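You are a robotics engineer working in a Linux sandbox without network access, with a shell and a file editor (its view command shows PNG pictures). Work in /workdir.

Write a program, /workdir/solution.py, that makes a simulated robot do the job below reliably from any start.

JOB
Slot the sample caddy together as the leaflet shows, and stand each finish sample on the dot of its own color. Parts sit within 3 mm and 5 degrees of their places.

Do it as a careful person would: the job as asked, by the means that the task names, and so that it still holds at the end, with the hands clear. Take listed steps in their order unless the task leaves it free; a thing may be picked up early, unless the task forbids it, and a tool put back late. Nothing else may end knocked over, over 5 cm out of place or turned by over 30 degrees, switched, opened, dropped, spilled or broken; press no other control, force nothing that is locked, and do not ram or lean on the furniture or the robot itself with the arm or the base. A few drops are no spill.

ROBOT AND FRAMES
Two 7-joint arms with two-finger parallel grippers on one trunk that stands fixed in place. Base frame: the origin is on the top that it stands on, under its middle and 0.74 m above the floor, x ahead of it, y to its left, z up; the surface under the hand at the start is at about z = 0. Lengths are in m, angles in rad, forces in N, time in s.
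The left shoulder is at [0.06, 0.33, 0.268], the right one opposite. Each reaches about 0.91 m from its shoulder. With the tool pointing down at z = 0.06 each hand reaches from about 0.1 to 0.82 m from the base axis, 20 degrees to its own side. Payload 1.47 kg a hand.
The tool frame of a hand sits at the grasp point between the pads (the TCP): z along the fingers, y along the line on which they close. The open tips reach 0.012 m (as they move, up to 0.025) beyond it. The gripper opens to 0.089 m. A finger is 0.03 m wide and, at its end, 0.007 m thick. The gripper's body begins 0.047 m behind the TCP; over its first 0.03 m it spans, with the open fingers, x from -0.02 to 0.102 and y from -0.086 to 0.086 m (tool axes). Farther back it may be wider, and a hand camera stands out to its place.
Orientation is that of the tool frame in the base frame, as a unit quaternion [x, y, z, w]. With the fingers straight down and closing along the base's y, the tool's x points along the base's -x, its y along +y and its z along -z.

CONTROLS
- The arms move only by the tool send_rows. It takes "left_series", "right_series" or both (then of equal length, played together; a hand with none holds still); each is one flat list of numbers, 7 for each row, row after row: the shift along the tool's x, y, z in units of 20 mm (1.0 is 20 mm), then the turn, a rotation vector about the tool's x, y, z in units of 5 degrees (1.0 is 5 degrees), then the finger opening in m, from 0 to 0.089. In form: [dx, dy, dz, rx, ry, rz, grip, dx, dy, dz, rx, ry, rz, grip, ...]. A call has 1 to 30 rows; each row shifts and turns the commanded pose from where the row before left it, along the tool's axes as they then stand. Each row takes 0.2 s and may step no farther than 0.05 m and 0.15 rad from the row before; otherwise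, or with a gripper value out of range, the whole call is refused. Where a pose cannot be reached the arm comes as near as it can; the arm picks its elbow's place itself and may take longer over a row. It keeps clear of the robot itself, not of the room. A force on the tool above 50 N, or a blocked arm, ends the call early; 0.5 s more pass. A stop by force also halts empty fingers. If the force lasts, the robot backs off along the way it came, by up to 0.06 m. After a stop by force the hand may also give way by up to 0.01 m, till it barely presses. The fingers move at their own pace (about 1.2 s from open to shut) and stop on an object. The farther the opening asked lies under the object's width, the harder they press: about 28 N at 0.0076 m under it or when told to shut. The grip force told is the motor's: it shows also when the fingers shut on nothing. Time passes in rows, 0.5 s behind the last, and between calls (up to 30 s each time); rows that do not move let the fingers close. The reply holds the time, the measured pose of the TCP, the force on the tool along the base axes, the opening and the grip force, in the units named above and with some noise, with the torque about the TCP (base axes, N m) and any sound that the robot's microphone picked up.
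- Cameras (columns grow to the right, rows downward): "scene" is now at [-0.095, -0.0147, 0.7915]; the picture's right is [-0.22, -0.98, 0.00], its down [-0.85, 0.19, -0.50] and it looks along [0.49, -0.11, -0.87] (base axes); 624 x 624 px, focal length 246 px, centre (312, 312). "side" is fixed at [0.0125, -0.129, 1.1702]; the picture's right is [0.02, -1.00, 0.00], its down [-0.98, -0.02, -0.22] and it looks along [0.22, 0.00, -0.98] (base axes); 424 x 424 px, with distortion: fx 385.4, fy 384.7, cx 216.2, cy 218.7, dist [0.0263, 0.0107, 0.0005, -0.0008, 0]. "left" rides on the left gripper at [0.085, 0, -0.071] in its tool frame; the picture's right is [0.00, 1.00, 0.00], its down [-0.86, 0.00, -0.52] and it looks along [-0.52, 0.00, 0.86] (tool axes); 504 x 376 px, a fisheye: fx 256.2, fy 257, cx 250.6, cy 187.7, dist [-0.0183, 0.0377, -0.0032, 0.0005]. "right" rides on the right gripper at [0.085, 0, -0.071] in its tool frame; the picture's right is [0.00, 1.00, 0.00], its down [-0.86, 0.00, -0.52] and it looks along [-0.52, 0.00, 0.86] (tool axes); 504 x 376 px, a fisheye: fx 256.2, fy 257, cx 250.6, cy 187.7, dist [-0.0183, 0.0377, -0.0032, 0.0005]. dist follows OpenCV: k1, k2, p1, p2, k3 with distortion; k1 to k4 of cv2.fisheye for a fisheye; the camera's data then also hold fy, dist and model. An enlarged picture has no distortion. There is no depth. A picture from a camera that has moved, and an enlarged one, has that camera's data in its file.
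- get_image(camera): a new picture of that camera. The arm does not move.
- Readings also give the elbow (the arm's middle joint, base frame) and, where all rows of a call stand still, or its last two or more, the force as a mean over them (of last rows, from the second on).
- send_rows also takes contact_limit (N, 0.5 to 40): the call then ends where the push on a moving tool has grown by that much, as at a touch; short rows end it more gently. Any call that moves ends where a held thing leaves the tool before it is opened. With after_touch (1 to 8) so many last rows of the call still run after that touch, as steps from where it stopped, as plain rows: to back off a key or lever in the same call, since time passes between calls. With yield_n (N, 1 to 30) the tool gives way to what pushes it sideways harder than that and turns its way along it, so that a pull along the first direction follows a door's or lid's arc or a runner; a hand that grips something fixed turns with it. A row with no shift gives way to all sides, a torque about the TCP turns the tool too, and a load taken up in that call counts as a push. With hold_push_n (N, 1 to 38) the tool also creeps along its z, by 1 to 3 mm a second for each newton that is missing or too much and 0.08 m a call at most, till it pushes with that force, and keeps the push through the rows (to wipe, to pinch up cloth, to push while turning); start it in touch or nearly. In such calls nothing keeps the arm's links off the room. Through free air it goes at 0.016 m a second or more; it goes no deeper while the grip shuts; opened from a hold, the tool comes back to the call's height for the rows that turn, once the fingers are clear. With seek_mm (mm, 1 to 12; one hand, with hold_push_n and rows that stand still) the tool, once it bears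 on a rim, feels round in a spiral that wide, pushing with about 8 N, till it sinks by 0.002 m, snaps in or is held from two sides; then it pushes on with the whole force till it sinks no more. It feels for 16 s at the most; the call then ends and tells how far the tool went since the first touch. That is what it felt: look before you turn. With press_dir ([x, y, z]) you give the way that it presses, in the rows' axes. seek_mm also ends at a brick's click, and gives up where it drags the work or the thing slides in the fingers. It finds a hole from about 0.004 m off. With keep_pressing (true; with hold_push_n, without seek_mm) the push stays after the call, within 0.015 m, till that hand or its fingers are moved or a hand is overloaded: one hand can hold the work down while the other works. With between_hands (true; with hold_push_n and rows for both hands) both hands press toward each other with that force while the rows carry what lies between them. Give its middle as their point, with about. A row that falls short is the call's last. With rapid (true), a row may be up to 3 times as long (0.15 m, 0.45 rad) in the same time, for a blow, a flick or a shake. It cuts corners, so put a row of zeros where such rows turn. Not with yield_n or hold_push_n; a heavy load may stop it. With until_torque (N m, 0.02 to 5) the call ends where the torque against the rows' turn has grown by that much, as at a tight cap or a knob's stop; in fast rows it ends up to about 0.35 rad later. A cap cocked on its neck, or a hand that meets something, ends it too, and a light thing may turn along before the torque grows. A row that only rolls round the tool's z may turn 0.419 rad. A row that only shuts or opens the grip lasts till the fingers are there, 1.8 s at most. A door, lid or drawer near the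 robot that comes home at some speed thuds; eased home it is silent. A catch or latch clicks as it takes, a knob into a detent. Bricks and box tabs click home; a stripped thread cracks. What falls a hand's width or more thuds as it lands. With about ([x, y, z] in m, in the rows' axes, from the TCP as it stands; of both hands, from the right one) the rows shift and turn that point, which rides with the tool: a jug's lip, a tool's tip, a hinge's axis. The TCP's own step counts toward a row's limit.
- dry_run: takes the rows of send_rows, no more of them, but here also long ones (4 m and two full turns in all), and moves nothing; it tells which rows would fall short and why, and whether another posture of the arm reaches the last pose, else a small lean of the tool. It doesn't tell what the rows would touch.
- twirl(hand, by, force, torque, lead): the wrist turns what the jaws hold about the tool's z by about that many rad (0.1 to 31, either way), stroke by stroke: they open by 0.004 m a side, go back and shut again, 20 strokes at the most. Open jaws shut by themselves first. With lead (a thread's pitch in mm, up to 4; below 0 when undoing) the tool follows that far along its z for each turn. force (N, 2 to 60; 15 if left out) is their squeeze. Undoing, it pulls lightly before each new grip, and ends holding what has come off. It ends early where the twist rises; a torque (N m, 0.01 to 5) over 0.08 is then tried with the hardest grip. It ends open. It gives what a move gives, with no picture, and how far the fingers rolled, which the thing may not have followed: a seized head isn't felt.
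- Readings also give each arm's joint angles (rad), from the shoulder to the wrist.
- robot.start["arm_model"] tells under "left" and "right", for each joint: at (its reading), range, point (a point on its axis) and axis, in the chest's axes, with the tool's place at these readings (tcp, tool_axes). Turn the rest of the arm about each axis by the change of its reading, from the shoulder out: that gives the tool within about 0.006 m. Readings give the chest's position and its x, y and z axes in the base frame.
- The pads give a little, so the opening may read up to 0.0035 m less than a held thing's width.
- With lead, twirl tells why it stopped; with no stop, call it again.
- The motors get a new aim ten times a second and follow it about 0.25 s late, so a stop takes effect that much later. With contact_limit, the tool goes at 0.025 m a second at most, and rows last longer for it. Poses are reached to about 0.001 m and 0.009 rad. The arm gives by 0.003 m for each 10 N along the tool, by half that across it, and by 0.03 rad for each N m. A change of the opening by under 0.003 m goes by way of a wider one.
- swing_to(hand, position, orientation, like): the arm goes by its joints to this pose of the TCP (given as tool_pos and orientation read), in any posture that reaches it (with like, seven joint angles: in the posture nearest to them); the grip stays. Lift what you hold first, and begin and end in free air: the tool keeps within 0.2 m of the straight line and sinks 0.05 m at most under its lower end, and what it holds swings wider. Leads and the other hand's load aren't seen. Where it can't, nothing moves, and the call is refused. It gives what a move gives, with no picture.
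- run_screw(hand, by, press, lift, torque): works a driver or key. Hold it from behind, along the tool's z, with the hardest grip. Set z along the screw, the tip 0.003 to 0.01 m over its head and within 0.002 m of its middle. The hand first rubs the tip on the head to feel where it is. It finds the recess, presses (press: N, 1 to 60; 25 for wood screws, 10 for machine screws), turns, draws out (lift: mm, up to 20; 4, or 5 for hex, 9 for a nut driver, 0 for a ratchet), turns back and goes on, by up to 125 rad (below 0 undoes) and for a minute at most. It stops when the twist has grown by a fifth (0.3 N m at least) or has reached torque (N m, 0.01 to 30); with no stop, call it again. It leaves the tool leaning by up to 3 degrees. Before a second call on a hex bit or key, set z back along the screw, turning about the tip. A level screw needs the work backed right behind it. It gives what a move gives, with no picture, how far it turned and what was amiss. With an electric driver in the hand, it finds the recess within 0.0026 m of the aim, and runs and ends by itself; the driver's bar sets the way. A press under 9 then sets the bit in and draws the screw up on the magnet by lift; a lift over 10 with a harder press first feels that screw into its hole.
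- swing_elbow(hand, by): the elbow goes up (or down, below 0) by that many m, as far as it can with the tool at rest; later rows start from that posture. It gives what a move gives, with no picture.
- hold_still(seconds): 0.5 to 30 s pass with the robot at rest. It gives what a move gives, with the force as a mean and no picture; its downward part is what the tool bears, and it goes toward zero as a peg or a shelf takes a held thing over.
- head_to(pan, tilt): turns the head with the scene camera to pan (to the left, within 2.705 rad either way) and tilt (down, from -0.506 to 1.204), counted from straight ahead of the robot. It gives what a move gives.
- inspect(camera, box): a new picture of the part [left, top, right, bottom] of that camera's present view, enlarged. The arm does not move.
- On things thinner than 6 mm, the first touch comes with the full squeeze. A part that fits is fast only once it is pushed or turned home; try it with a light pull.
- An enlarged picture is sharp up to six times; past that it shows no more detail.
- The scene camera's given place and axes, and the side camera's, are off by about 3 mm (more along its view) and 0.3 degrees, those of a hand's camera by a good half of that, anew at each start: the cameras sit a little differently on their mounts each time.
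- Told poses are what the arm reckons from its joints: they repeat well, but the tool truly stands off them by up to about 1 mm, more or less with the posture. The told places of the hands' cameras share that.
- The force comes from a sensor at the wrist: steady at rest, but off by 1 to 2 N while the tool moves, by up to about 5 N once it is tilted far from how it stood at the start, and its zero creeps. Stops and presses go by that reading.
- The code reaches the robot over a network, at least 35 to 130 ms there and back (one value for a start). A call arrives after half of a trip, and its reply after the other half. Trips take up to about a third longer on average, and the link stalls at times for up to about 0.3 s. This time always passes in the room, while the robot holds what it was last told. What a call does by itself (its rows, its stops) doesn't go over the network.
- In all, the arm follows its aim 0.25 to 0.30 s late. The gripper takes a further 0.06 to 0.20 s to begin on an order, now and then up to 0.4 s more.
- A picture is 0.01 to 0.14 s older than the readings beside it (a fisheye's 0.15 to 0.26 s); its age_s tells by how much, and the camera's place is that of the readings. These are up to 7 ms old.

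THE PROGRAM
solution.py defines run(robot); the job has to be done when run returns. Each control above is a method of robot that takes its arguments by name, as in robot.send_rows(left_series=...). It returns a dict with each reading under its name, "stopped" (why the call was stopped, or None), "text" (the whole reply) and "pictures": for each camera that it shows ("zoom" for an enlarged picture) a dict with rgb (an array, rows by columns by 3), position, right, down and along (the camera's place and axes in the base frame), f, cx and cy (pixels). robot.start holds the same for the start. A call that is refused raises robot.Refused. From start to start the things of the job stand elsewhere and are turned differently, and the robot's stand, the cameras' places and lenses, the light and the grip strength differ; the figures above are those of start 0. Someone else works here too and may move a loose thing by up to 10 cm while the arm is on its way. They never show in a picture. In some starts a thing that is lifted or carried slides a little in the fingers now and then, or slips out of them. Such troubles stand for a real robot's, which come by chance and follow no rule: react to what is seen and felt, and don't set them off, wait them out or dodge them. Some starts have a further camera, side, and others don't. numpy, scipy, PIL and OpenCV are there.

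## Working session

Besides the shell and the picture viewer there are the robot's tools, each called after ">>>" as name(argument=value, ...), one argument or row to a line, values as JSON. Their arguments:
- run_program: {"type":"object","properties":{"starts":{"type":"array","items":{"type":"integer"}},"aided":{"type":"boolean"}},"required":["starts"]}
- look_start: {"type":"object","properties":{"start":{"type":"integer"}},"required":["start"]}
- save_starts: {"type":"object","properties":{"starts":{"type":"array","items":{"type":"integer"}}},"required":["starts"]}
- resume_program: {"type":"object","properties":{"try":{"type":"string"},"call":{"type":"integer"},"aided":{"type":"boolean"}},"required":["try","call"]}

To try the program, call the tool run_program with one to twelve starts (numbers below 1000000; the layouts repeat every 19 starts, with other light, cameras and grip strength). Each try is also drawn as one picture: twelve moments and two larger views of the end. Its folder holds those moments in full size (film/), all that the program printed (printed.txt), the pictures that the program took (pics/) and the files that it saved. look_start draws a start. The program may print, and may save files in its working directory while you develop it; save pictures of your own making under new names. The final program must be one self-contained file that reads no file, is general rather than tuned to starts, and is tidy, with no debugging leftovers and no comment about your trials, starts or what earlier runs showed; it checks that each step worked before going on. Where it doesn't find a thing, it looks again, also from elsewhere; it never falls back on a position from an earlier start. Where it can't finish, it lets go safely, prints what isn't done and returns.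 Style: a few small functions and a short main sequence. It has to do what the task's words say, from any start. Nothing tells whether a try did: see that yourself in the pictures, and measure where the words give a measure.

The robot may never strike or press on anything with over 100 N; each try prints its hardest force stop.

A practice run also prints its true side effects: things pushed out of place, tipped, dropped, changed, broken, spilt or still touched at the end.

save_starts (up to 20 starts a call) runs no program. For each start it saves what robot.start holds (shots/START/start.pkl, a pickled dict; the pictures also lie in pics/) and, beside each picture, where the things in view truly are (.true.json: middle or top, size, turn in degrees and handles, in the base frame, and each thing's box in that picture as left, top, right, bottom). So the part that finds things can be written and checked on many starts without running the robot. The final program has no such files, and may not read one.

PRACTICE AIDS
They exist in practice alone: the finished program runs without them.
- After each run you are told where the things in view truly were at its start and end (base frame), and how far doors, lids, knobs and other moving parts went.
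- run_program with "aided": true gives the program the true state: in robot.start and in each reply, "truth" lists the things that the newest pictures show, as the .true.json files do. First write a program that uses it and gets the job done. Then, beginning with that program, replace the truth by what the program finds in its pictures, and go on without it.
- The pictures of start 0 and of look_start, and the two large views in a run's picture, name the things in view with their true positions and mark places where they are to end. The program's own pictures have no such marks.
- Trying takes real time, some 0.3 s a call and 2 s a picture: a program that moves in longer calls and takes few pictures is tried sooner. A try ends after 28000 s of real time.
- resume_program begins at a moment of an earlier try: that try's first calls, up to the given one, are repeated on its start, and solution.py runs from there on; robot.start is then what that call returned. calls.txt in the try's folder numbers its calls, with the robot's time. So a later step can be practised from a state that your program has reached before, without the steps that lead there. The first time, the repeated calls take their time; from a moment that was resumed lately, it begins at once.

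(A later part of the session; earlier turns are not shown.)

```bash
cd /workdir && cat src/p5_cell.py src/p7_job.py
```

```text
# ---------------------------------------------------------------- the work place and what is known of it

REST = np.array([1.45, 0.1, -1.2, 1.0, 0.0, 0.9])
HOVER, TRAVEL = 0.17, 0.145
DOWN = pose(ry=np.pi)
RESTS = {SAMPLE: pose()[None], CLIP: pose(rz=np.arange(0, 90, 15) * DEG)}


def floor(height):
    return boxes((-2000, 2000, -2000, 2000, -500, height / MM))


class Cell:
    """The two arms, the room around them, the caddy and the loose things on the bench."""

    def __init__(self, robot):
        self.robot = robot
        self.arms = [Arm(robot, hand) for hand in ("left", "right")]
        self.out = list(self.arms)
        self.walls, self.ground = boxes(), lattice(0, 0.5, -0.35, 0.35, 0.004)
        self.caddy, self.racks, self.loose = [], {}, []
        self.scene_mount = np.eye(4)

    def things(self, but=None):
        return joined([thing.boxes for thing in self.caddy + self.loose if thing is not but] + list(self.racks.values()))

    def count(self, shape):
        return sum(thing.shape is shape for thing in self.loose)

    def other(self, arm):
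        return self.arms[arm is self.arms[0]]

    def room(self, arm, parked=True):
        """What the arm has to keep clear of, apart from the bench and the things on it."""
        other = self.other(arm)
        return self.walls + POST + other.boxes_at(np.r_[REST, other.q[6]] if parked else other.q)

    def obstacles(self, arm, but):
        return self.room(arm).grown(8 * MM) + floor(0) + self.things(but)

    def built(self):
        """The base and the boards that are in it, as one shape."""
        into = inv(self.caddy[0].T)
        solids = [solid.at(into @ thing.T) for thing in self.caddy for solid in thing.shape.solids]
        return Shape("caddy", solids, boxes(), 3 * MM, marks=BASE.marks)

    # moving about

    def go(self, arm, q, height=TRAVEL):
        for posture in arm.route(q, self.room(arm, parked=False) + floor(TRAVEL), height):
            arm.swing(posture)

    def park(self, arm, **height):
        if arm in self.out:
            self.go(arm, np.r_[REST, arm.q[6]], **height)
            self.out.remove(arm)

    def travel(self, arm, q):
        self.park(self.other(arm))
        self.out = [arm]
        self.go(arm, q)

    # looking

    def picture(self, data, mount=np.eye(4)):
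        picture = Picture(data, mount)
        picture.screens = self.walls + POST + joined(arm.boxes_at(arm.q, loaded=False) for arm in self.arms)
        picture.mat = commonest_tone(picture, self.ground[::5, ::5], picture.screens + self.things())
        return picture

    def look(self, arm):
        arm.call("hold_still", seconds=0.5)
        return self.picture(self.robot.get_image(camera=arm.hand)["pictures"][arm.hand], arm.mount)

    def zoom(self, T):
        """An enlarged picture of the place T by the scene camera."""
        middle = np.clip(self.scene.project(T[:3, 3]), 60, self.scene.size - 60).astype(int)
        reply = self.robot.inspect(camera="scene", box=np.r_[middle - 60, middle + 60].tolist())
        return self.picture(reply["pictures"]["zoom"], self.scene_mount)

    def view(self, picture, but=None):
        return picture, picture.screens + self.things(but)

    def find_room(self):
        """Find the bench and its walls, take the arms out of the way, and look again for all of it and the base."""
        picture = self.picture(self.robot.start["pictures"]["scene"])
        self.bench, self.ground, self.walls = find_bench(picture, picture.screens)
        for arm in self.arms:
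            self.park(arm, height=min(0.24, arm.tool[2, 3] - 0.04))
        self.walls = boxes()
        self.scene = self.picture(self.robot.get_image(camera="scene")["pictures"]["scene"])
        self.bench, self.ground, self.walls = find_bench(self.scene, self.scene.screens)
        base = find_base(self.scene, self.scene.screens, self.bench, self.ground)
        if base.score < 0.4:
            raise Failed("the base is not in view")
        self.caddy = [Thing(BASE, base.T)]

    def calibrate(self, arm):
        """Look at the base from all sides: that tells its pose and how the hand camera sits on its mount."""
        base, pictures = self.caddy[0], []
        above = base.T @ pose(z=0.24, rz=np.arange(8) * np.pi / 4) @ DOWN
        q, cost = arm.postures_for(above[:, None], arm.hand_boxes(arm.gap), self.room(arm))
        if np.isinf(cost.min()):
            raise Failed(f"the {arm.hand} hand cannot get over the base")
        for roll in np.linspace(-2.4, 2.4, 4) * np.sign(-arm.q[6] or 1):
            self.travel(arm, np.r_[q[cost.argmin(), :6], roll])
            pictures.append(self.look(arm))
        views = [self.view(picture, but=base) for picture in pictures]
        base.T = locate(views[:1], BASE, base.T @ grid(x=(0.012, 0.003), y=(0.012, 0.003)), 2 * MM, doubt(5, 5, 0, 0, 0, 1)).T
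        fit = refine(views, BASE, base.T, doubt(5, 5, 0, 0, 0, 1), 4 * MM, doubt(2, 2, 2, 0.2, 0.2, 0.2))
        if fit.score < 0.7:
            raise Failed(f"the {arm.hand} hand camera does not see the base")
        base.T, arm.mount = fit.T, fit.mount
        for picture in pictures:
            picture.T = picture.T @ arm.mount
        return pictures

    def calibrate_scene(self, picture):
        """From its picture of the base, whose pose is known, tell how the scene camera sits on its mount."""
        base = self.caddy[0]
        fit = refine([self.view(picture, but=base)], BASE, base.T, doubt(), 12 * MM, doubt(3, 3, 4, 0.3, 0.3, 0.3))
        if fit.score < 0.5:
            raise Failed("the scene camera does not see the base")
        self.scene_mount = fit.mount

    def find_racks(self, pictures):
        """Look for the racks that are not known yet; the boards in them become loose things."""
        for shape, boards in RACKS:
            if shape not in self.racks:
                rests = pose(rz=heading(self.bench) + np.arange(4) * np.pi / 2)
                fits = (fit for picture in pictures for fit in search(*self.view(picture), shape, rests, self.ground))
                if fit := next((fit for fit in fits if fit.share > 0.68 and fit.shown > 0.7), None):
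                    T = refine([self.view(picture) for picture in pictures], shape, fit.T, doubt(2, 2, 0, 0, 0, 1), 2 * MM).T
                    self.racks[shape] = shape.boxes[:1].at(T)
                    self.loose += [Thing(board.shape, T @ board.T) for board in boards]

    def scan(self, picture):
        """Bring the list of samples and clips up to date with a picture."""
        self.loose = [thing for thing in self.loose if not is_gone(*self.view(picture, but=thing), thing)]
        near = self.ground[norm(self.ground - picture.eye, axis=-1) < 0.6]
        for shape, rests in RESTS.items():
            while self.count(shape) < 12:
                view = picture, picture.screens + self.things().grown(3 * MM)
                found = [Thing(shape, fit.T, disc_color(*view, fit.T @ pose(z=shape.top)))
                         for fit in search(*view, shape, rests, near)
                         if fit.share > 0.7 and fit.shown > 0.7 and stands_out(*view, shape, fit.T)]
                found = [thing for thing in found if np.isfinite(thing.color).all()]
                if not found:
                    break
                self.loose.append(found[0])

    def in_sight(self, picture, screens, spots):
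        """Which spots of the bench are near enough and wholly in view, with room for a thing on them."""
        seen = norm(spots - picture.eye, axis=1) < 0.55
        for offset in ((0, 0, 0.02), (0, 0, 0.08), (0.02, 0, 0), (-0.02, 0, 0), (0, 0.02, 0), (0, -0.02, 0)):
            seen[seen] = picture.sees(spots[seen] + offset, screens)
        return seen

    def lookouts(self, spots):
        """Arms and postures to look from, first those whose camera sees the most of the spots."""
        options = []
        for arm in self.arms:
            q, screens = RANDOM.permutation(arm.pool[arm.pool_tools[:, 2, 3] < 0.42])[:250], self.room(arm) + self.things()
            for posture in q[arm.room_left(q, self.room(arm) + floor(TRAVEL), TRAVEL) > 0.04]:
                count = self.in_sight(arm.sight(posture), screens + arm.boxes_at(posture), spots).sum()
                options.append((count / (6 + norm(posture - arm.q) + 3 * (arm not in self.out)), arm, posture))
        return [option[1:] for option in sorted(options, key=lambda option: -option[0])]

    def look_at(self, spots):
        for arm, posture in self.lookouts(spots)[:6]:
            with suppress(Failed):
                self.travel(arm, posture)
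                return self.look(arm)
        raise Failed("no arm gets to where it could look")

    def survey(self, done, pictures=()):
        """Look over the bench from one place after another until `done` is true."""
        spots = self.ground[7:-7:5, 7:-7:5].reshape(-1, 3)
        pictures, unseen = list(pictures), spots
        for _ in range(30):
            if done():
                return
            picture = pictures.pop() if pictures else self.look_at(unseen)
            self.find_racks([picture])
            self.scan(picture)
            seen = self.in_sight(*self.view(picture), unseen)
            unseen = unseen[~seen] if pictures or 0 < seen.mean() < 1 else spots
        raise Failed("not all parts are found")


# ---------------------------------------------------------------- the job

@dataclass
class Place:
    """Where a part belongs, in the base's frame; a sample's place has the color of its dot."""
    shape: Shape
    T: np.ndarray
    color: np.ndarray = None


def leaflet_places():
    """The places in the order of the leaflet's steps."""
    return ([Place(DIVIDER, pose(0, y * MM)) for y in SLOTS_Y]
            + [Place(LONG_SIDE, pose(x * MM, rz=np.pi / 2)) for x in SIDES_X] + [Place(HANDLE, pose(rz=np.pi / 2))]
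            + [Place(CLIP, pose(x * MM, y * MM, 38 * MM)) for x in SIDES_X for y in (96, -96)]
            + [Place(SAMPLE, pose(x * MM, y * MM)) for x, y in DOTS])


def all_found(cell, places):
    return all(cell.count(place.shape) >= sum(other.shape is place.shape for other in places) for place in places)


def prepare(cell, places):
    """Find the room and the base, calibrate the cameras, read the dots' colors and find the parts."""
    cell.find_room()
    base = cell.caddy[0]
    close_up = cell.zoom(base.T)
    pictures = [picture for arm in cell.arms for picture in cell.calibrate(arm)]
    cell.find_racks(pictures)
    cell.survey(lambda: all_found(cell, places), pictures)
    cell.calibrate_scene(close_up)
    for place in places:
        if place.shape is SAMPLE:
            place.color = np.nanmedian([disc_color(*cell.view(picture, but=base), base.T @ place.T) for picture in pictures], 0)


def parts_for(cell, places):
    """The loose things that could fill the first place; samples are paired with the dots by their colors."""
    things = [thing for thing in cell.loose if thing.shape is places[0].shape]
    if places[0].shape is not SAMPLE:
        return things
    change = np.array([[thing.color - place.color for thing in things] for place in places])
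    change -= 0.7 * change.mean(-1, keepdims=True)
    return [things[linear_sum_assignment((change ** 2).sum(-1))[1][0]]]


def free_spots(cell, thing):
    """Poses for a thing on the mat, near where it is, with room all round."""
    spots = cell.ground[10:-10:8, 10:-10:8].reshape(-1, 3)
    room = Boxes(pose(*spots.T)[:, None] @ pose(z=0.05), np.zeros((1, 4))).gap(
        cell.things() + cell.room(cell.arms[0]) + cell.room(cell.arms[1]), far=0.11)
    best = spots[np.argsort(norm(spots - cell.caddy[0].T[:3, 3], axis=1) - 10 * room)[:4]]
    return (pose(*best.T)[:, None] @ pose(rz=np.arange(8) * np.pi / 4)).reshape(-1, 4, 4)


def make_way(cell, things, goals):
    """Move a loose clip or sample that is in the way to a free spot, or else the thing itself."""
    thing = things[0]
    small = sorted((other for other in cell.loose if other.shape not in BOARDS), key=lambda other: apart(other.T, thing.T))
    for other in small[:4]:
        cell.loose.remove(other)
        helps = other is thing or plan(cell, thing, goals)
        cell.loose.append(other)
        if helps and (way := plan(cell, other, spots := free_spots(cell, other))):
            return carry(cell, other, way, spots)
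    raise Failed(f"no grip serves for the {thing.shape.name}")


def is_seated(cell, arm, thing):
    """Whether two cameras see a thing at the place where it was just put; if not, where they see it is noted."""
    views = [cell.view(picture, but=thing) for picture in (cell.look(arm), cell.zoom(thing.T))]
    poses = thing.T @ grid(x=(0.006, 0.002), y=(0.006, 0.002), z=(0.012, 0.002))
    fit = track(views, thing.shape, thing.T, poses, doubt(1.5, 1.5, 1.5, 1, 1, 1))
    if fit.share < 0.5:
        cell.loose.remove(thing)
        return False
    if apart(fit.T, thing.T) > 2.8 * MM:
        thing.T = fit.T
        return False
    return True


def fill(cell, places):
    """Put the right part into the first of the places, trying again where something goes wrong."""
    place = places[0]
    goals, trouble = cell.caddy[0].T @ place.T @ place.shape.turns, f"the {place.shape.name} does not stay in its place"
    for _ in range(10):
        cell.survey(lambda: all_found(cell, places))
        try:
            things = parts_for(cell, places)
            thing, way = next(((thing, way) for thing in things if (way := plan(cell, thing, goals))), (None, None))
            if not way:
                make_way(cell, things, goals)
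                continue
            carry(cell, thing, way, goals)
            if is_seated(cell, way.arm, thing):
                cell.loose.remove(thing)
                return cell.caddy.append(thing)
        except Failed as failure:
            trouble = str(failure)
    raise Failed(trouble)


def run(robot):
    cell, places = Cell(robot), leaflet_places()
    try:
        prepare(cell, places)
        while places:
            fill(cell, places)
            places.pop(0)
    except Failed as failure:
        print(f"Stopped: {failure}. Not placed: {', '.join(place.shape.name for place in places)}.")
    for arm in cell.arms:
        with suppress(Failed):
            cell.park(arm)
```

```bash
cd /workdir && cat src/p6_work.py log.py dev.py build.py
```

```text
# ---------------------------------------------------------------- planning a grip

class Handling:
    """How a kind of part is handled: its width, the opening to take it with, the height above its seat at which
    it can first touch (all mm), and its grips, best first, as the finger tips' x and z (mm) and the lean (degrees)."""

    def __init__(self, width, opening, entry, grips):
        self.width, self.opening, self.entry = width * MM, opening * MM, entry * MM
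        x, z, lean = np.transpose(grips)
        self.grips = pose(x * MM, 0, z * MM, ry=lean * DEG) @ DOWN @ pose(z=-tip_reach(self.width))
        self.release = self.width + 7 * MM


LEANS = (0, 15, -15, 30, -30, 45, -45)
HANDLING = {
    DIVIDER: Handling(6, 24, 10, [(0, 20, 0), (0, 22, -15), (0, 22, 15)]),
    LONG_SIDE: Handling(6, 24, 50, [(-64, 22, 0), (-64, 33, -25), (-67, 32, -20), (-64, 33, -35)]),
    HANDLE: Handling(6, 24, 50, [(-25, 95, 0), (-10, 97, -15)]),
    CLIP: Handling(23, 45, 12, [(x, 14, lean) for x in (0, 7, -7) for lean in LEANS]),
    SAMPLE: Handling(45, 65, 60, [(0, 63, lean) for lean in LEANS])}


@dataclass
class Way:
    """How an arm gets to a grip of a thing at T: from a posture at hovering height down a straight line."""
    cost: float
    arm: Arm = None
    grip: np.ndarray = None
    T: np.ndarray = None
    posture: np.ndarray = None


def upward(shape, poses, grip):
    """The way back from a grip, for each m of height: along the tool for a thing on the mat, else straight up."""
    along = (poses @ grip)[..., :3, 2]
    return np.where(shape.boxes.at(poses).lowest()[..., None] < 3 * MM, along / along[..., 2:], [0, 0, 1])


def shifted(T, shift):
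    return pose(*np.moveaxis(shift, -1, 0)) @ T


def ways_in(cell, arm, thing, poses, grip, opening):
    """For a thing at each of the poses, the tool's way from hovering height to the grip, and the room left on it."""
    hand, tools = arm.hand_boxes(opening), poses @ grip
    rise = HOVER - np.minimum(thing.shape.boxes.at(poses).lowest(), hand.at(tools).lowest())
    paths = shifted(tools[:, None], (upward(thing.shape, poses, grip) * rise[:, None])[:, None] * np.linspace([1], [0], 9))
    gaps = hand.at(paths.reshape(-1, 4, 4)).gap(cell.obstacles(arm, but=thing))
    return paths, gaps.reshape(len(paths), -1).min(1)


def best_way(cell, arm, thing, poses, grip, opening):
    """The best of those ways; its cost is infinite where there is none."""
    poses = poses[((poses @ grip)[:, 2, 2] < -0.6) & (abs((poses @ grip)[:, 2, 1]) < 0.3)]
    if not len(poses):
        return Way(np.inf)
    paths, gaps = ways_in(cell, arm, thing, poses, grip, opening)
    free = np.flatnonzero(gaps > 0.5 * MM)
    if not len(free):
        return Way(np.inf)
    q, cost = arm.postures_for(paths[free], arm.hand_boxes(opening), cell.obstacles(arm, but=thing))
    cost += 0.01 / gaps[free]
    return Way(cost.min(), arm, grip, poses[free[cost.argmin()]], q[cost.argmin()])


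def plan(cell, thing, goals):
    """The best way to take a thing so that it can be put at one of the goals, or None."""
    how, best = HANDLING[thing.shape], Way(np.inf)
    for rank, grip in enumerate(how.grips):
        for arm in cell.arms:
            way = best_way(cell, arm, thing, thing.T @ thing.shape.turns, grip, how.opening)
            if way.cost < best.cost:
                way.cost += best_way(cell, arm, thing, goals, grip, how.release).cost + 2 * rank + (arm not in cell.out)
                best = min(best, way, key=lambda way: way.cost)
        if best.cost < 2 * rank + 14:
            break
    return best if best.arm else None


# ---------------------------------------------------------------- taking and placing

def measure(cell, pictures, thing, span):
    """Fit a thing that should stand within `span` of where it was last seen; else it is no longer known."""
    turn = 12 * DEG * (thing.shape is CLIP)
    poses = thing.T @ grid(x=(span, 2 * MM), y=(span, 2 * MM), rz=(turn, 6 * DEG))
    views = [cell.view(picture, but=thing) for picture in pictures]
    fit = track(views, thing.shape, thing.T, poses, doubt(3, 3, 0.3, 0.2, 0.2, 5))
    if fit.score < 0.6:
        cell.loose.remove(thing)
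        cell.scan(pictures[-1])
        raise Failed(f"the {thing.shape.name} is not where it was")
    thing.T = fit.T


def feel(arm, *targets):
    """Go gently through free air."""
    if stopped := arm.move(*targets, contact_limit=6):
        raise Failed(f"the {arm.hand} hand met something: {stopped}")


def rise(arm, back):
    """Draw the hand back to hovering height, along `back`."""
    height = HOVER - arm.hand_boxes(arm.gap, arm.load).at(arm.aim).lowest()
    if height > 5 * MM:
        arm.move(shifted(arm.aim, back * height))


def holds(arm, shape):
    return abs(arm.gap - HANDLING[shape].width) < 3 * MM


def take(cell, thing, way):
    """Measure a thing from above, a board also from one side, then take it and lift it."""
    arm, how, thing.T = way.arm, HANDLING[thing.shape], way.T
    cell.travel(arm, way.posture)
    hover, back = arm.aim, upward(thing.shape, way.T, way.grip)
    aside = 0.1 * np.sign((inv(hover) @ cell.caddy[0].T)[1, 3]) * (thing.shape in BOARDS)
    arm.move(hover @ pose(y=aside), opening=how.opening)
    pictures = [cell.look(arm)]
    measure(cell, pictures, thing, 0.01)
    cell.scan(pictures[0])
    if ways_in(cell, arm, thing, thing.T[None], way.grip, how.opening)[1] < 0:
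        raise Failed(f"something is in the way of the {thing.shape.name}")
    if aside:
        arm.move(hover)
    try:
        feel(arm, shifted(thing.T @ way.grip, 0.045 * back))
        measure(cell, pictures + [cell.look(arm)], thing, 0.004)
        feel(arm, shifted(thing.T @ way.grip, 0.04 * back), thing.T @ way.grip)
        arm.move(opening=0)
        if not holds(arm, thing.shape):
            arm.move(opening=how.opening)
            raise Failed(f"the fingers did not close on the {thing.shape.name}")
        arm.load, way.T = Thing(thing.shape, between_pads(inv(arm.tool) @ thing.T)), thing.T
    finally:
        rise(arm, back)


def between_pads(T):
    """A held thing's pose in the tool's frame, squared up as flat pads hold it."""
    T = DOWN @ T
    return DOWN @ pose(T[0, 3], 0, T[2, 3], ry=np.arctan2(T[0, 2], T[2, 2]))


def corners_apart(shape, A, B):
    return norm(apply(A, core(shape, 1)) - apply(B, core(shape, 1)), axis=1).max()


def measure_held(cell, arm, picture):
    """The held thing's pose in the tool's frame. Two cameras tell whether it has slid in the fingers."""
    shape, held = arm.load.shape, arm.load.T
    if not holds(arm, shape):
        raise Failed(f"the {shape.name} has left the fingers")
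    tool = picture.T @ inv(arm.camera @ arm.mount)
    views = [(picture, picture.screens) for picture in (picture, cell.zoom(tool))]
    slides = pose(z=0.02) @ grid(x=(0.01, 0.002), z=(0.022, 0.002), ry=(18 * DEG, 1.5 * DEG)) @ pose(z=-0.02)
    fit = track(views, shape, tool @ held, tool @ slides @ held, doubt(1.5, 0.5, 1.5, 0.4, 1.5, 0.4))
    if fit.share < 0.5:
        raise Failed(f"the {shape.name} is not seen well in the fingers")
    if corners_apart(shape, inv(tool) @ fit.T, held) > 3 * MM:
        arm.load.T = between_pads(inv(tool) @ fit.T)
    return inv(tool) @ refine(views[:1], shape, tool @ arm.load.T, doubt(0.1, 0.5, 0.05, 0.4, 0.05, 0.4), 1.5 * MM).T


def line_up(cell, arm, thing, goal):
    """The tool pose that puts the held thing at the goal; a seat in the caddy is measured in the same picture."""
    picture, base = cell.look(arm), cell.caddy[0]
    held = measure_held(cell, arm, picture)
    if apart(goal, base.T) < 0.13:
        screens = picture.screens + joined(other.boxes for other in cell.loose if other is not thing)
        caddy = refine([(picture, screens + arm.load.boxes.at(arm.tool))], cell.built(), base.T, doubt(1, 1, 0.5, 0.2, 0.2, 0.3), 2 * MM)
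        if caddy.share < 0.5:
            raise Failed("the caddy is not seen well")
        goal = caddy.T @ inv(base.T) @ goal
    if ways_in(cell, arm, thing, goal[None], inv(held), HANDLING[thing.shape].release)[1] < -2 * MM:
        raise Failed(f"the {thing.shape.name} is held too badly to be put in")
    return goal @ inv(held)


def lower(arm, home, entry):
    """Lower the held thing to its seat; where it lands on a rim, feel round for the way in. Tells if it got there."""
    arm.move(pose(z=entry + 0.002) @ home, pose(z=-0.006) @ home, contact_limit=8)
    if arm.tool[2, 3] - home[2, 3] > 2.5 * MM and holds(arm, arm.load.shape):
        arm.move(hold_push_n=10, seek_mm=3, press_dir=(-arm.aim[2, :3]).tolist())
        arm.move(pose(z=home[2, 3] - arm.aim[2, 3] - 0.006) @ arm.aim, contact_limit=12)
    return arm.tool[2, 3] - home[2, 3] < 2.5 * MM


def let_go(arm):
    arm.move(opening=HANDLING[arm.load.shape].release)
    arm.load = None


def put(cell, arm, thing, goals):
    """Carry the held thing over a goal, line it up, push it home and let go."""
    how = HANDLING[thing.shape]
    way = best_way(cell, arm, thing, goals, inv(arm.load.T), how.release)
    if np.isinf(way.cost):
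        raise Failed(f"the {thing.shape.name} cannot be brought to its place")
    cell.travel(arm, way.posture)
    back = upward(thing.shape, way.T, way.grip)
    try:
        feel(arm, shifted(line_up(cell, arm, thing, way.T), (how.entry + 0.006) * back))
        for _ in range(3):
            home = line_up(cell, arm, thing, way.T)
            if lower(arm, home, how.entry):
                thing.T = way.T
                return let_go(arm)
            arm.move(pose(z=home[2, 3] + how.entry + 0.006 - arm.aim[2, 3]) @ arm.aim)
        raise Failed(f"the {thing.shape.name} does not go in")
    finally:
        rise(arm, back)


def put_back(cell, thing, way):
    """Set the held thing down where it was taken from."""
    arm, back = way.arm, upward(thing.shape, way.T, way.grip)
    cell.travel(arm, way.posture)
    arm.move(shifted(way.T @ way.grip, 0.08 * back), way.T @ way.grip, pose(z=-0.004) @ way.T @ way.grip, contact_limit=6)
    let_go(arm)
    rise(arm, back)


def carry(cell, thing, way, goals):
    """Take a thing and put it at one of the goals. If that fails it is put back, or given up as lost."""
    arm = way.arm
    take(cell, thing, way)
    try:
        put(cell, arm, thing, goals)
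    except Failed:
        if holds(arm, thing.shape):
            put_back(cell, thing, way)
        else:
            arm.load = None
            cell.loose.remove(thing)
        raise


# ---- development logging
import time, pickle
np.set_printoptions(suppress=True, precision=2, linewidth=220)
K6 = np.array([1e3] * 3 + [180 / np.pi] * 3)
NCALL = [0]
LOG = []
TRUTH = {}
def say(*a):
    LOG.append(f"{time.process_time():.0f} #{NCALL[0]} " + " ".join(str(x) for x in a))
    open("log.txt", "a").write(LOG[-1] + "\n")
class Spy:
    def __init__(s, robot): s.robot, s.start, s.Refused = robot, robot.start, robot.Refused
    def __getattr__(s, name):
        def f(**k):
            r = getattr(s.robot, name)(**k); NCALL[0] += 1
            for t in r.get("truth") or []: TRUTH[t["name"], tuple(t["centre"])] = t
            if name in ("send_rows", "swing_to"):
                h = k.get("hand") or ("left" if "left_series" in k else "right")
                extra = [l for l in r["text"].split("\n") if not l.startswith(("left_", "right_", "left joints", "right joints", "clock", "chest", "head", "truth", "stopped"))]
                say("   ", name, h, r["clock"], np.array(r[h + "_tool_pos"]) * 1e3, "F", r[h + "_ft_force"], "gap", r[h + "_finger_gap"], r[h + "_finger_force"],
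                    {a: b for a, b in k.items() if not a.endswith("series") and a not in ("hand", "position", "orientation", "like")} or "", (r["stopped"] or "").replace("the force on the tool changed by as much as was asked; the commanded pose now lies on the row's line, as far along as the tool got", "touch"), " | ".join(extra)[:300])
            elif name in ("get_image", "inspect"): say("    picture", k["camera"])
            return r
        return f
def wrap(owner, name, show):
    old = owner[name] if isinstance(owner, dict) else getattr(owner, name)
    def new(*a, **k):
        try: out = old(*a, **k)
        except Failed as e:
            say(name, "FAILED", e); raise
        m = show(out, *a, **k)
        if m is not None: say(name, m)
        return out
    if isinstance(owner, dict): owner[name] = new
    else: setattr(owner, name, new)
def fitstr(f): return f"{vector(f.T) * K6} share {f.share:.2f} shown {f.shown:.2f}"
wrap(globals(), "search", lambda f, p, s, shape, *a: f"{shape.name} {fitstr(f[0])}" if f and f[0].share > 0.4 else None)
def dump(p, cell, *a):
    pickle.dump(dict(data=p.data, T=p.T, mat=p.mat, screens=(p.screens.T, p.screens.size), caddy=[(t.shape.name, t.T) for t in cell.caddy],
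                     loose=[(t.shape.name, t.T, t.color) for t in cell.loose], racks={s.name: (b.T, b.size) for s, b in cell.racks.items()},
                     bench=getattr(cell, "bench", None), ground=cell.ground[[0, -1]][:, [0, -1]], walls=(cell.walls.T, cell.walls.size),
                     load={a.hand: a.load and (a.load.shape.name, a.load.T) for a in cell.arms}, tools={a.hand: a.tool for a in cell.arms}, q={a.hand: a.q for a in cell.arms}), open(f"look_{NCALL[0]:04d}.pkl", "wb"))
wrap(Cell, "picture", dump)
wrap(globals(), "is_gone", lambda g, p, s, t: f"{t.shape.name} {t.T[:3, 3] * 1e3}" if g else None)
wrap(Cell, "calibrate", lambda o, c, a: f"{a.hand} base {vector(c.caddy[0].T) * K6} mount {vector(a.mount) * K6}")
wrap(globals(), "take", lambda o, c, t, w: None)
_take = take
def take(c, t, w):
    say(f"plan {t.shape.name} at {(vector(t.T) * K6)[[0, 1, 2, 5]]} arm {w.arm.hand} grip {vector(w.grip @ inv(DOWN)) * K6} q {w.posture} cost {w.cost:.0f}", t.color)
    return _take(c, t, w)
_refine = refine
def refine(views, shape, T, *a):
    f = _refine(views, shape, T, *a)
    import sys
    who = sys._getframe(1).f_code.co_name
    if who not in ("search", "locate"): say("  refine", who, shape.name, fitstr(f), f"close {f.closeness:.2f} moved", vector(inv(T) @ f.T) * K6)
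    return f
wrap(globals(), "locate", lambda f, v, shape, poses, *a: f"{shape.name} {fitstr(f)} close {f.closeness:.2f} moved {vector(inv(poses[len(poses) // 2]) @ f.T) * K6}")
wrap(globals(), "line_up", lambda T, c, arm, t, goal: f"tool off home {vector(inv(T) @ arm.tool) * K6} lag {vector(inv(arm.aim) @ arm.tool) * K6}")
wrap(globals(), "lower", lambda ok, arm, home, e: f"{ok} off {(arm.tool - home)[:3, 3] * 1e3}")
wrap(globals(), "is_seated", lambda ok, *a: f"{ok}")
for _n in ("put", "put_back", "make_way"): wrap(globals(), _n, lambda *a: "done")
wrap(Cell, "survey", lambda *a: None)
wrap(Cell, "calibrate_scene", lambda o, c, p: f"{vector(c.scene_mount) * K6}")
wrap(globals(), "prepare", lambda o, c, places: "\n" + "\n".join([f"{t.shape.name} {(vector(t.T) * K6)[[0, 1, 5]]} {t.color}" for t in c.loose] + [f"dot {p.color}" for p in places[11:]]))
_fill = fill
def fill(c, places):
    say("=====", 17 - len(places), places[0].shape.name)
    return _fill(c, places)
_run = run
def run(robot):
    _run(Spy(robot))
    print("calls", NCALL, "cpu", round(time.process_time()), *sorted({l for l in LOG if "FAILED" in l}, key=lambda l: int(l.split()[1][1:]))[:12], sep="\n")
import json,pickle,glob,numpy as np,cv2
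from PIL import Image
np.set_printoptions(suppress=True,precision=2,linewidth=200)
K6=np.array([1e3]*3+[180/np.pi]*3)
def load(path):
    if path.endswith('.pkl'):
        d=pickle.load(open(path,'rb'))
        return list(d['pictures'].values())[0] if 'pictures' in d else d
    d=json.load(open(path[:-4]+'.json'));d={k:(np.array(v) if isinstance(v,list) else v) for k,v in d.items()}
    d['rgb']=np.array(Image.open(path))[...,:3];return d
def shapes(S): return {s.name:s for s in (S.DIVIDER,S.LONG_SIDE,S.HANDLE,S.CLIP,S.SAMPLE,S.BASE,S.RACKS[0][0],S.RACKS[1][0])}
def look(S,path):
    """(picture, cell) as they were when that picture was taken"""
    d=pickle.load(open(path,'rb'));p=S.Picture(d['data']);p.T=d['T'];p.mat=d['mat'];p.screens=S.Boxes(*d['screens'])
    c=S.Cell.__new__(S.Cell);N=shapes(S)
    c.caddy=[S.Thing(N[n],T) for n,T in d['caddy']];c.loose=[S.Thing(N[n],T,col) for n,T,col in d['loose']]
    c.racks={N[n]:S.Boxes(*b) for n,b in d['racks'].items()};c.bench=d['bench'];c.walls=S.Boxes(*d['walls'])
    g=d['ground'];n=int(round(np.linalg.norm(g[1,0]-g[0,0])/0.004))+1;m=int(round(np.linalg.norm(g[0,1]-g[0,0])/0.004))+1
    c.ground=g[0,0]+np.linspace(0,1,n)[:,None,None]*(g[1,0]-g[0,0])+np.linspace(0,1,m)[None,:,None]*(g[0,1]-g[0,0])
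    c.d=d
    return p,c
def overlay(S,pic,items,sc=2):
    im=cv2.resize(np.asarray(pic.data['rgb'],np.uint8),None,fx=sc,fy=sc,interpolation=cv2.INTER_CUBIC)
    im=((im/255.)**0.75*255).astype(np.uint8)
    for shape,T,screens in items:
        e=S.in_view(pic,screens,S.front_edges(pic,shape,T),T)
        if not len(e): continue
        uv,n,s=S.edge_pixels(pic,e,T);px=np.maximum(0.0003*s,2.0);m,st=S.nearest_edges(pic,uv,n,px)
        ok=np.clip(st/0.03-0.7,0,1)/(1+(m/(0.4*px))**2)>0.35
        for (u,v),o in zip(uv*sc-0.5,ok): cv2.circle(im,(int(u*16),int(v*16)),12,(0,255,0) if o else (255,0,0),-1,cv2.LINE_AA,4)
    return im
def sheet(ims,name,cols=2):
    h=max(i.shape[0] for i in ims);w=max(i.shape[1] for i in ims)
    ims=[np.pad(i,((0,h-i.shape[0]),(0,w-i.shape[1]),(0,0))) for i in ims]
    while len(ims)%cols: ims.append(ims[0]*0)
    Image.fromarray(np.vstack([np.hstack(ims[k:k+cols]) for k in range(0,len(ims),cols)])).save(name)
import glob,sys
def text(extra=None,upto=9):
    s=''.join(open(f).read() for f in sorted(glob.glob('/workdir/src/p[0-9]*.py')) if int(f.split('/p')[-1][0])<=upto)
    return s+(open(extra).read() if extra else '')
def module(upto=9,extra=None):
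    import types
    open('/workdir/view/_S.py','w').write(text(extra,upto))
    m=types.ModuleType('S');sys.modules['S']=m
    exec(compile(text(extra,upto),'/workdir/view/_S.py','exec'),m.__dict__);return m
if __name__=='__main__':
    open('/workdir/solution.py','w').write(text(sys.argv[1] if len(sys.argv)>1 else None).rstrip('\n')+'\n')
```

```bash
cd /workdir && ls runs | tail -8 && ls runs/015_*/ | head -30 && grep -E "=====|is_seated|lower|FAILED" runs/015_*22*/log.txt | cut -c1-200 | head -70
```

```text
011_start14
012_start12
013_start12
013_start5
014_start12
014_start3
015_start22
015_start31
runs/015_start22/:
calls.txt
film
film.png
log.txt
look_0000.pkl
look_0003.pkl
look_0004.pkl
look_0007.pkl
look_0010.pkl
look_0013.pkl
look_0016.pkl
look_0020.pkl
look_0023.pkl
look_0026.pkl
look_0029.pkl
look_0032.pkl
look_0039.pkl
look_0043.pkl
look_0047.pkl
look_0050.pkl
look_0056.pkl
look_0060.pkl
look_0063.pkl
look_0066.pkl
look_0070.pkl
look_0074.pkl
look_0080.pkl
look_0081.pkl
look_0084.pkl
30 #66 ===== 0 short divider
31 #86 lower True off [ 0.3  -0.61  1.51]
31 #91 is_seated True
31 #91 ===== 1 short divider
33 #111 lower True off [ 0.03 -0.11  1.21]
33 #116 is_seated True
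33 #116 ===== 2 short divider
34 #138 lower True off [-1.38  0.28  0.18]
34 #143 is_seated True
34 #143 ===== 3 short divider
36 #165 lower True off [-0.9  -0.83 -0.58]
36 #170 is_seated True
36 #170 ===== 4 long side
38 #192 lower True off [-1.39  0.65 -0.93]
38 #197 is_seated True
38 #197 ===== 5 long side
40 #220 lower True off [-1.51  0.64 -0.73]
40 #225 is_seated False
42 #245 lower True off [-0.05  0.4   0.21]
42 #250 is_seated True
42 #250 ===== 6 handle panel
47 #270 lower True off [ 0.19 -0.24  2.27]
47 #275 is_seated False
48 #295 lower True off [ 0.28 -0.4   0.81]
49 #300 is_seated False
51 #320 lower True off [ 0.16 -0.41  2.1 ]
52 #325 is_seated False
53 #345 lower True off [ 0.18 -0.47  0.71]
53 #350 is_seated False
55 #370 lower True off [ 0.66 -1.14  0.65]
55 #375 is_seated False
57 #395 lower True off [ 0.17 -1.11  1.  ]
57 #400 is_seated False
59 #420 lower True off [ 0.15 -0.14  1.56]
59 #425 is_seated False
60 #445 lower True off [ 0.19 -0.59  1.05]
60 #450 is_seated False
61 #470 lower True off [ 0.41 -0.42  1.01]
62 #475 is_seated False
63 #495 lower True off [ 0.13 -0.46  0.95]
64 #500 is_seated False
```

```bash
cd /workdir && awk '/===== 5/,/#305/' runs/015_*22*/log.txt | cut -c1-230 | head -110
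```

```text
38 #197 ===== 5 long side
38 #197 plan long side at [ 327.9  -120.36    6.     -6.08] arm left grip [-74.57   0.    55.66   0.   -25.     0.  ] q [0.78 0.68 0.04 1.09 0.26 1.71 0.71] cost 11 None
39 #198     swing_to left 346.4 [ 402.1 -128.   225.4] F [-0.6, 0.0, -0.2] gap 0.0127 0.0   
39 #199     send_rows left 348.0 [412.3 -28.4 225.2] F [-0.5, 0.2, -0.5] gap 0.0239 0.0   
39 #201     picture left
39 #201   refine track long side [ 327.45 -120.      6.05   -0.05   -0.11  173.95] share 0.98 shown 0.70 close 0.91 moved [ 0.49 -0.31  0.05 -0.08  0.03  0.03]
39 #202     send_rows left 351.1 [ 401.9 -127.9  225.5] F [-0.1, -0.3, -0.8] gap 0.0239 0.0   
39 #203     send_rows left 356.6 [ 401.9 -127.5  106.9] F [-0.2, -0.1, -0.3] gap 0.0239 0.0 {'contact_limit': 6}  
39 #205     picture left
39 #205   refine track long side [ 327.54 -120.      6.28   -0.1     0.09  173.96] share 0.92 shown 0.83 close 0.87 moved [-0.09 -0.01  0.23  0.13  0.04  0.01]
39 #206     send_rows left 360.4 [ 401.6 -127.2   62.1] F [-0.7, 0.0, -0.3] gap 0.0239 0.0 {'contact_limit': 6}  
39 #207     send_rows left 361.9 [ 401.6 -127.2   62.1] F [-0.9, 0.1, -0.4] gap 0.0061 27.6   
39 #208     send_rows left 364.0 [ 401.3 -126.8  227.3] F [-0.3, 0.2, -0.7] gap 0.0061 27.4   
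39 #209     swing_to left 365.7 [466.7 -16.  286.9] F [-0.6, 0.0, -0.8] gap 0.0061 27.4   
39 #210     swing_to left 367.8 [290.4  45.8 226.2] F [-0.2, -0.3, -1.0] gap 0.0061 27.0   
39 #212     picture left
39 #213     picture scene
39 #213   refine track long side [297.63 119.48 171.18   0.22   0.45  84.08] share 0.88 shown 0.78 close 0.84 moved [-1.53  0.39  1.53  0.36  0.19 -0.1 ]
39 #213   refine measure_held long side [298.05 120.94 169.65   0.12   0.04  84.01] share 0.94 shown 0.86 close 0.87 moved [-0.04  0.12 -0.01  0.04 -0.03 -0.18]
40 #213   refine line_up caddy [350.73 115.    20.16  -0.2   -0.02  -7.05] share 0.89 shown 0.86 close 0.78 moved [-2.11  1.34  0.16 -0.2  -0.03 -1.04]
40 #213 line_up tool off home [ -61.49   -3.55 -136.66   -0.65   -0.25   -0.89] lag [-0.73 -0.14  0.04 -0.21 -0.02 -0.14]
40 #214     send_rows left 374.0 [287.9  48.3 131.7] F [-0.4, -0.2, -0.9] gap 0.0061 26.6 {'contact_limit': 6}  
40 #216     picture left
40 #217     picture scene
40 #217   refine track long side [296.45 121.87  76.85   0.18   0.4   83.16] share 0.95 shown 0.80 close 0.91 moved [-1.21  0.44  1.06  0.28  0.1  -0.08]
40 #217   refine measure_held long side [296.86 123.    75.79   0.06   0.11  83.07] share 0.90 shown 0.89 close 0.83 moved [-0.04  0.15 -0.    0.03 -0.02 -0.17]
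40 #217   refine line_up caddy [351.39 114.3   20.57  -0.1    0.38  -6.36] share 0.58 shown 0.83 close 0.51 moved [-1.38  0.71  0.57 -0.12  0.38 -0.35]
40 #217 line_up tool off home [-24.82   1.84 -49.17   0.48  -0.09   0.44] lag [-0.17 -0.56  0.35 -0.2  -0.17 -0.  ]
40 #218     send_rows left 378.0 [289.8  46.7 100.6] F [-0.2, 0.2, 0.5] gap 0.0061 27.3 {'contact_limit': 8} stopped in row 3 (left hand): touch 
40 #219     send_rows left 383.4 [287.4  47.1  76.1] F [-0.4, 0.3, 0.1] gap 0.0061 27.0 {'hold_push_n': 10, 'seek_mm': 3, 'press_dir': [0.4231903898422458, -0.0012088752256635416, 0.9060399729404092]} stopped in row 1 (left hand):
40 #220     send_rows left 384.6 [287.7  47.1  76.1] F [-0.5, 1.2, 1.1] gap 0.0061 26.9 {'contact_limit': 12} stopped in row 1 (left hand): touch 
40 #220 lower True off [-1.51  0.64 -0.73]
40 #221     send_rows left 385.7 [287.7  47.1  76. ] F [-0.2, -0.1, -0.3] gap 0.0127 0.0   
40 #222     send_rows left 387.5 [286.9  47.2 199.6] F [-0.6, -0.3, -0.4] gap 0.0127 0.2   
40 #222 put done
40 #224     picture left
40 #225     picture scene
40 #225   refine track long side [299.04 122.01  17.89   0.9   -2.7   84.38] share 0.66 shown 0.68 close 0.63 moved [ 2.9  -0.76 -2.11 -1.04 -2.38  0.41]
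40 #225 locate long side [296.18 121.24  20.91   0.2    0.19  82.99] share 0.84 shown 0.85 close 0.78 moved [ 1.84  2.    0.91  0.25  0.   -1.  ]
40 #225 is_seated False
40 #225 plan long side at [296.18 121.24  20.91  82.99] arm left grip [-64.   0.  47.   0.   0.   0.] q [ 0.7  -0.38  0.15  2.44  0.07  1.08 -0.88] cost 6 None
41 #226     swing_to left 391.0 [288.9  58.1 217. ] F [-0.3, 0.1, -0.1] gap 0.0127 0.1   
41 #227     send_rows left 392.5 [388.6  46.5 216.4] F [-0.3, 0.0, -0.2] gap 0.0239 0.1   
41 #229     picture left
41 #229   refine track long side [296.06 120.83  20.85   0.27   0.33  83.05] share 0.97 shown 0.57 close 0.84 moved [-0.42  0.07 -0.07  0.14  0.06  0.06]
41 #229 search finish sample [-63.06 242.6   -0.    -0.     0.     0.01] share 0.42 shown 0.52
41 #230     send_rows left 395.7 [288.1  58.3 217.1] F [-0.4, 0.2, -0.2] gap 0.0239 0.1   
41 #231     send_rows left 400.6 [288.9  57.5 112.6] F [-0.6, -0.1, -0.5] gap 0.0239 0.0 {'contact_limit': 6}  
41 #233     picture left
41 #233   refine track long side [296.04 120.93  20.75   0.26   0.27  83.01] share 0.90 shown 0.76 close 0.80 moved [ 0.09  0.04 -0.1  -0.05 -0.04 -0.03]
41 #234     send_rows left 404.4 [288.5  58.   68.3] F [-0.7, -0.1, 0.1] gap 0.0239 0.1 {'contact_limit': 6}  
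41 #235     send_rows left 405.9 [288.4  58.1  68.3] F [-0.7, 0.0, 0.1] gap 0.0061 26.9   
41 #236     send_rows left 407.5 [288.3  57.6 217.7] F [-0.6, -0.4, -0.8] gap 0.0061 26.5   
41 #237     swing_to left 408.7 [291.3  56.2 217.5] F [-0.7, 0.0, -0.6] gap 0.0061 26.8   
41 #239     picture left
41 #240     picture scene
42 #240   refine track long side [297.57 119.25 171.42   0.05   0.15  83.9 ] share 0.88 shown 0.73 close 0.82 moved [-0.48  0.21  1.76 -0.12  0.14 -0.13]
42 #240   refine measure_held long side [297.55 119.66 169.66   0.03  -0.12  83.99] share 0.93 shown 0.57 close 0.88 moved [-0.07  0.26 -0.01 -0.3  -0.02 -0.04]
42 #240   refine line_up caddy [350.26 114.29  20.33   0.05   0.07  -7.07] share 0.79 shown 0.78 close 0.74 moved [-2.5   0.58  0.33  0.05  0.07 -1.07]
42 #240 line_up tool off home [   1.91   -1.83 -149.52    0.14   -0.03   -1.03] lag [-0.03  0.26  0.12 -0.24 -0.06 -0.01]
42 #241     send_rows left 414.8 [288.4  58.9 123.7] F [-0.4, 0.0, -0.7] gap 0.0061 26.8 {'contact_limit': 6}  
42 #243     picture left
42 #244     picture scene
42 #244   refine track long side [296.2  121.69  77.14   0.1    0.12  82.94] share 0.91 shown 0.71 close 0.87 moved [-0.3   0.24  1.38 -0.14  0.02 -0.11]
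42 #244   refine measure_held long side [296.29 121.9   75.75  -0.04  -0.07  82.97] share 0.89 shown 0.57 close 0.85 moved [-0.09  0.17 -0.01 -0.35 -0.03 -0.08]
42 #244   refine line_up caddy [350.36 114.33  20.51   0.27   0.21  -6.9 ] share 0.73 shown 0.63 close 0.71 moved [-2.41  0.63  0.51  0.25  0.22 -0.89]
42 #244 line_up tool off home [ -0.92   1.02 -56.     0.26   0.25   0.15] lag [-0.59  0.08 -0.11  0.06  0.05 -0.06]
42 #245     send_rows left 419.7 [288.8  58.3  68.2] F [-1.0, 0.6, 0.1] gap 0.0061 27.0 {'contact_limit': 8} stopped in row 3 (left hand): touch 
42 #245 lower True off [-0.05  0.4   0.21]
42 #246     send_rows left 420.8 [288.8  58.3  68.1] F [-0.3, 0.3, -0.7] gap 0.0127 0.0   
42 #247     send_rows left 422.5 [288.8  59.  195.5] F [-0.6, 0.0, -0.8] gap 0.0127 0.0   
42 #247 put done
42 #249     picture left
42 #250     picture scene
42 #250   refine track long side [296.82 121.23  21.15  -0.13  -0.25  82.96] share 0.87 shown 0.55 close 0.82 moved [ 1.89  1.37  1.15 -0.24 -0.09 -1.03]
42 #250 locate long side [296.8  121.26  21.13  -0.11  -0.22  82.96] share 0.86 shown 0.55 close 0.82 moved [ 1.92  1.39  1.13 -0.21 -0.09 -1.03]
42 #250 is_seated True
42 #250 ===== 6 handle panel
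43 #250 plan handle panel at [ 323.14 -165.1     6.     -6.08] arm left grip [-25.   0. 120.   0.   0.   0.] q [ 1.12  0.24  0.    1.57 -0.    1.34 -2.13] cost 5 None
43 #251     swing_to left 427.0 [ 298.3 -162.5  289.4] F [-0.4, 0.5, -0.2] gap 0.0127 0.0   
43 #252     send_rows left 429.2 [308.5 -64.  289.7] F [0.0, -0.3, -0.7] gap 0.0239 0.0   
43 #254     picture left
43 #254   refine track handle panel [ 322.99 -164.92    6.14   -0.03   -0.14   -6.01] share 0.95 shown 0.74 close 0.88 moved [-0.17  0.17  0.14 -0.03 -0.15  0.07]
43 #255     send_rows left 433.1 [ 297.9 -162.2  290.1] F [-0.4, -0.2, -0.5] gap 0.0239 0.1   
43 #256     send_rows left 438.6 [ 298.1 -161.5  171.2] F [-0.5, 0.4, -0.5] gap 0.0239 0.1 {'contact_limit': 6}  
43 #258     picture left
43 #258   refine track handle panel [ 322.94 -164.74    6.83   -0.14   -0.22   -6.05] share 0.91 shown 0.84 close 0.82 moved [-0.07  0.17  0.69 -0.1  -0.08 -0.04]
43 #259     send_rows left 442.4 [ 298.3 -161.1  126.7] F [0.1, -0.2, -0.5] gap 0.0239 0.1 {'contact_limit': 6}  
43 #260     send_rows left 443.8 [ 298.3 -161.1  126.7] F [-0.2, -0.3, -0.3] gap 0.0055 27.0   
43 #261     send_rows left 445.7 [ 298.  -160.7  290.4] F [-0.3, -0.1, -2.0] gap 0.0055 26.9   
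43 #262     swing_to left 448.4 [350.7  89.7 290.3] F [-0.3, 0.2, -0.8] gap 0.0061 27.0   
43 #264     picture left
43 #265     picture scene
44 #265   refine track handle panel [353.28 111.38 168.39  -1.07   0.66  83.37] share 0.60 shown 0.92 close 0.49 moved [-2.26 -0.54 -0.85 -0.35  0.93 -0.43]
45 #265 locate handle panel [351.93 110.08 166.52  -1.6    2.    83.83] share 0.92 shown 0.92 close 0.81 moved [-3.69  0.66 -2.73  0.1   2.16  0.04]
45 #265   refine measure_held handle panel [352.29 110.06 166.51  -1.76   1.87  83.76] share 0.92 shown 0.90 close 0.83 moved [ 0.02  0.3  -0.01 -0.08  0.   -0.03]
45 #265   refine line_up caddy [350.6  114.39  19.89  -0.06   0.5   -7.15] share 0.86 shown 0.90 close 0.80 moved [-2.17  0.71 -0.11 -0.08  0.49 -1.14]
45 #265 line_up tool off home [  -5.83    0.21 -148.04    0.57    2.25   -0.96] lag [-0.35 -0.14  0.07  0.01  0.17  0.15]
45 #266     send_rows left 455.8 [349.1  89.6 197.5] F [-0.1, -0.5, -0.8] gap 0.0061 26.9 {'contact_limit': 6}  
45 #268     picture left
45 #269     picture scene
45 #269   refine track handle panel [350.54 114.55  74.78   0.4    0.81  82.89] share 0.86 shown 0.95 close 0.78 moved [ 0.08  0.77 -0.36  0.16 -0.06  0.08]
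46 #269 locate handle panel [350.54 114.54  74.78   0.41   0.8   82.89] share 0.87 shown 0.95 close 0.78 moved [ 0.07  0.77 -0.36  0.16 -0.08  0.08]
46 #269   refine measure_held handle panel [351.   114.44  75.13   0.15   0.71  82.78] share 0.87 shown 0.92 close 0.81 moved [ 0.03  0.3  -0.01 -0.07  0.01 -0.03]
47 #269   refine line_up caddy [350.66 114.35  20.2    0.     0.48  -7.11] share 0.88 shown 0.88 close 0.80 moved [-2.11  0.68  0.2  -0.03  0.48 -1.1 ]
47 #269 line_up tool off home [ -2.74   0.63 -55.7   -0.04   0.4    0.13] lag [-0.48  0.04 -0.03 -0.02  0.34  0.1 ]
47 #270     send_rows left 461.9 [349.2  88.8 144.3] F [-0.6, 0.4, 0.1] gap 0.0061 27.6 {'contact_limit': 8} stopped in row 3 (left hand): touch 
47 #270 lower True off [ 0.19 -0.24  2.27]
47 #271     send_rows left 462.9 [349.1  88.9 144.2] F [-0.2, 0.3, -0.3] gap 0.0127 0.0   
47 #272     send_rows left 464.2 [349.2  89.8 196.2] F [-0.3, 0.2, -0.8] gap 0.0127 0.1   
```

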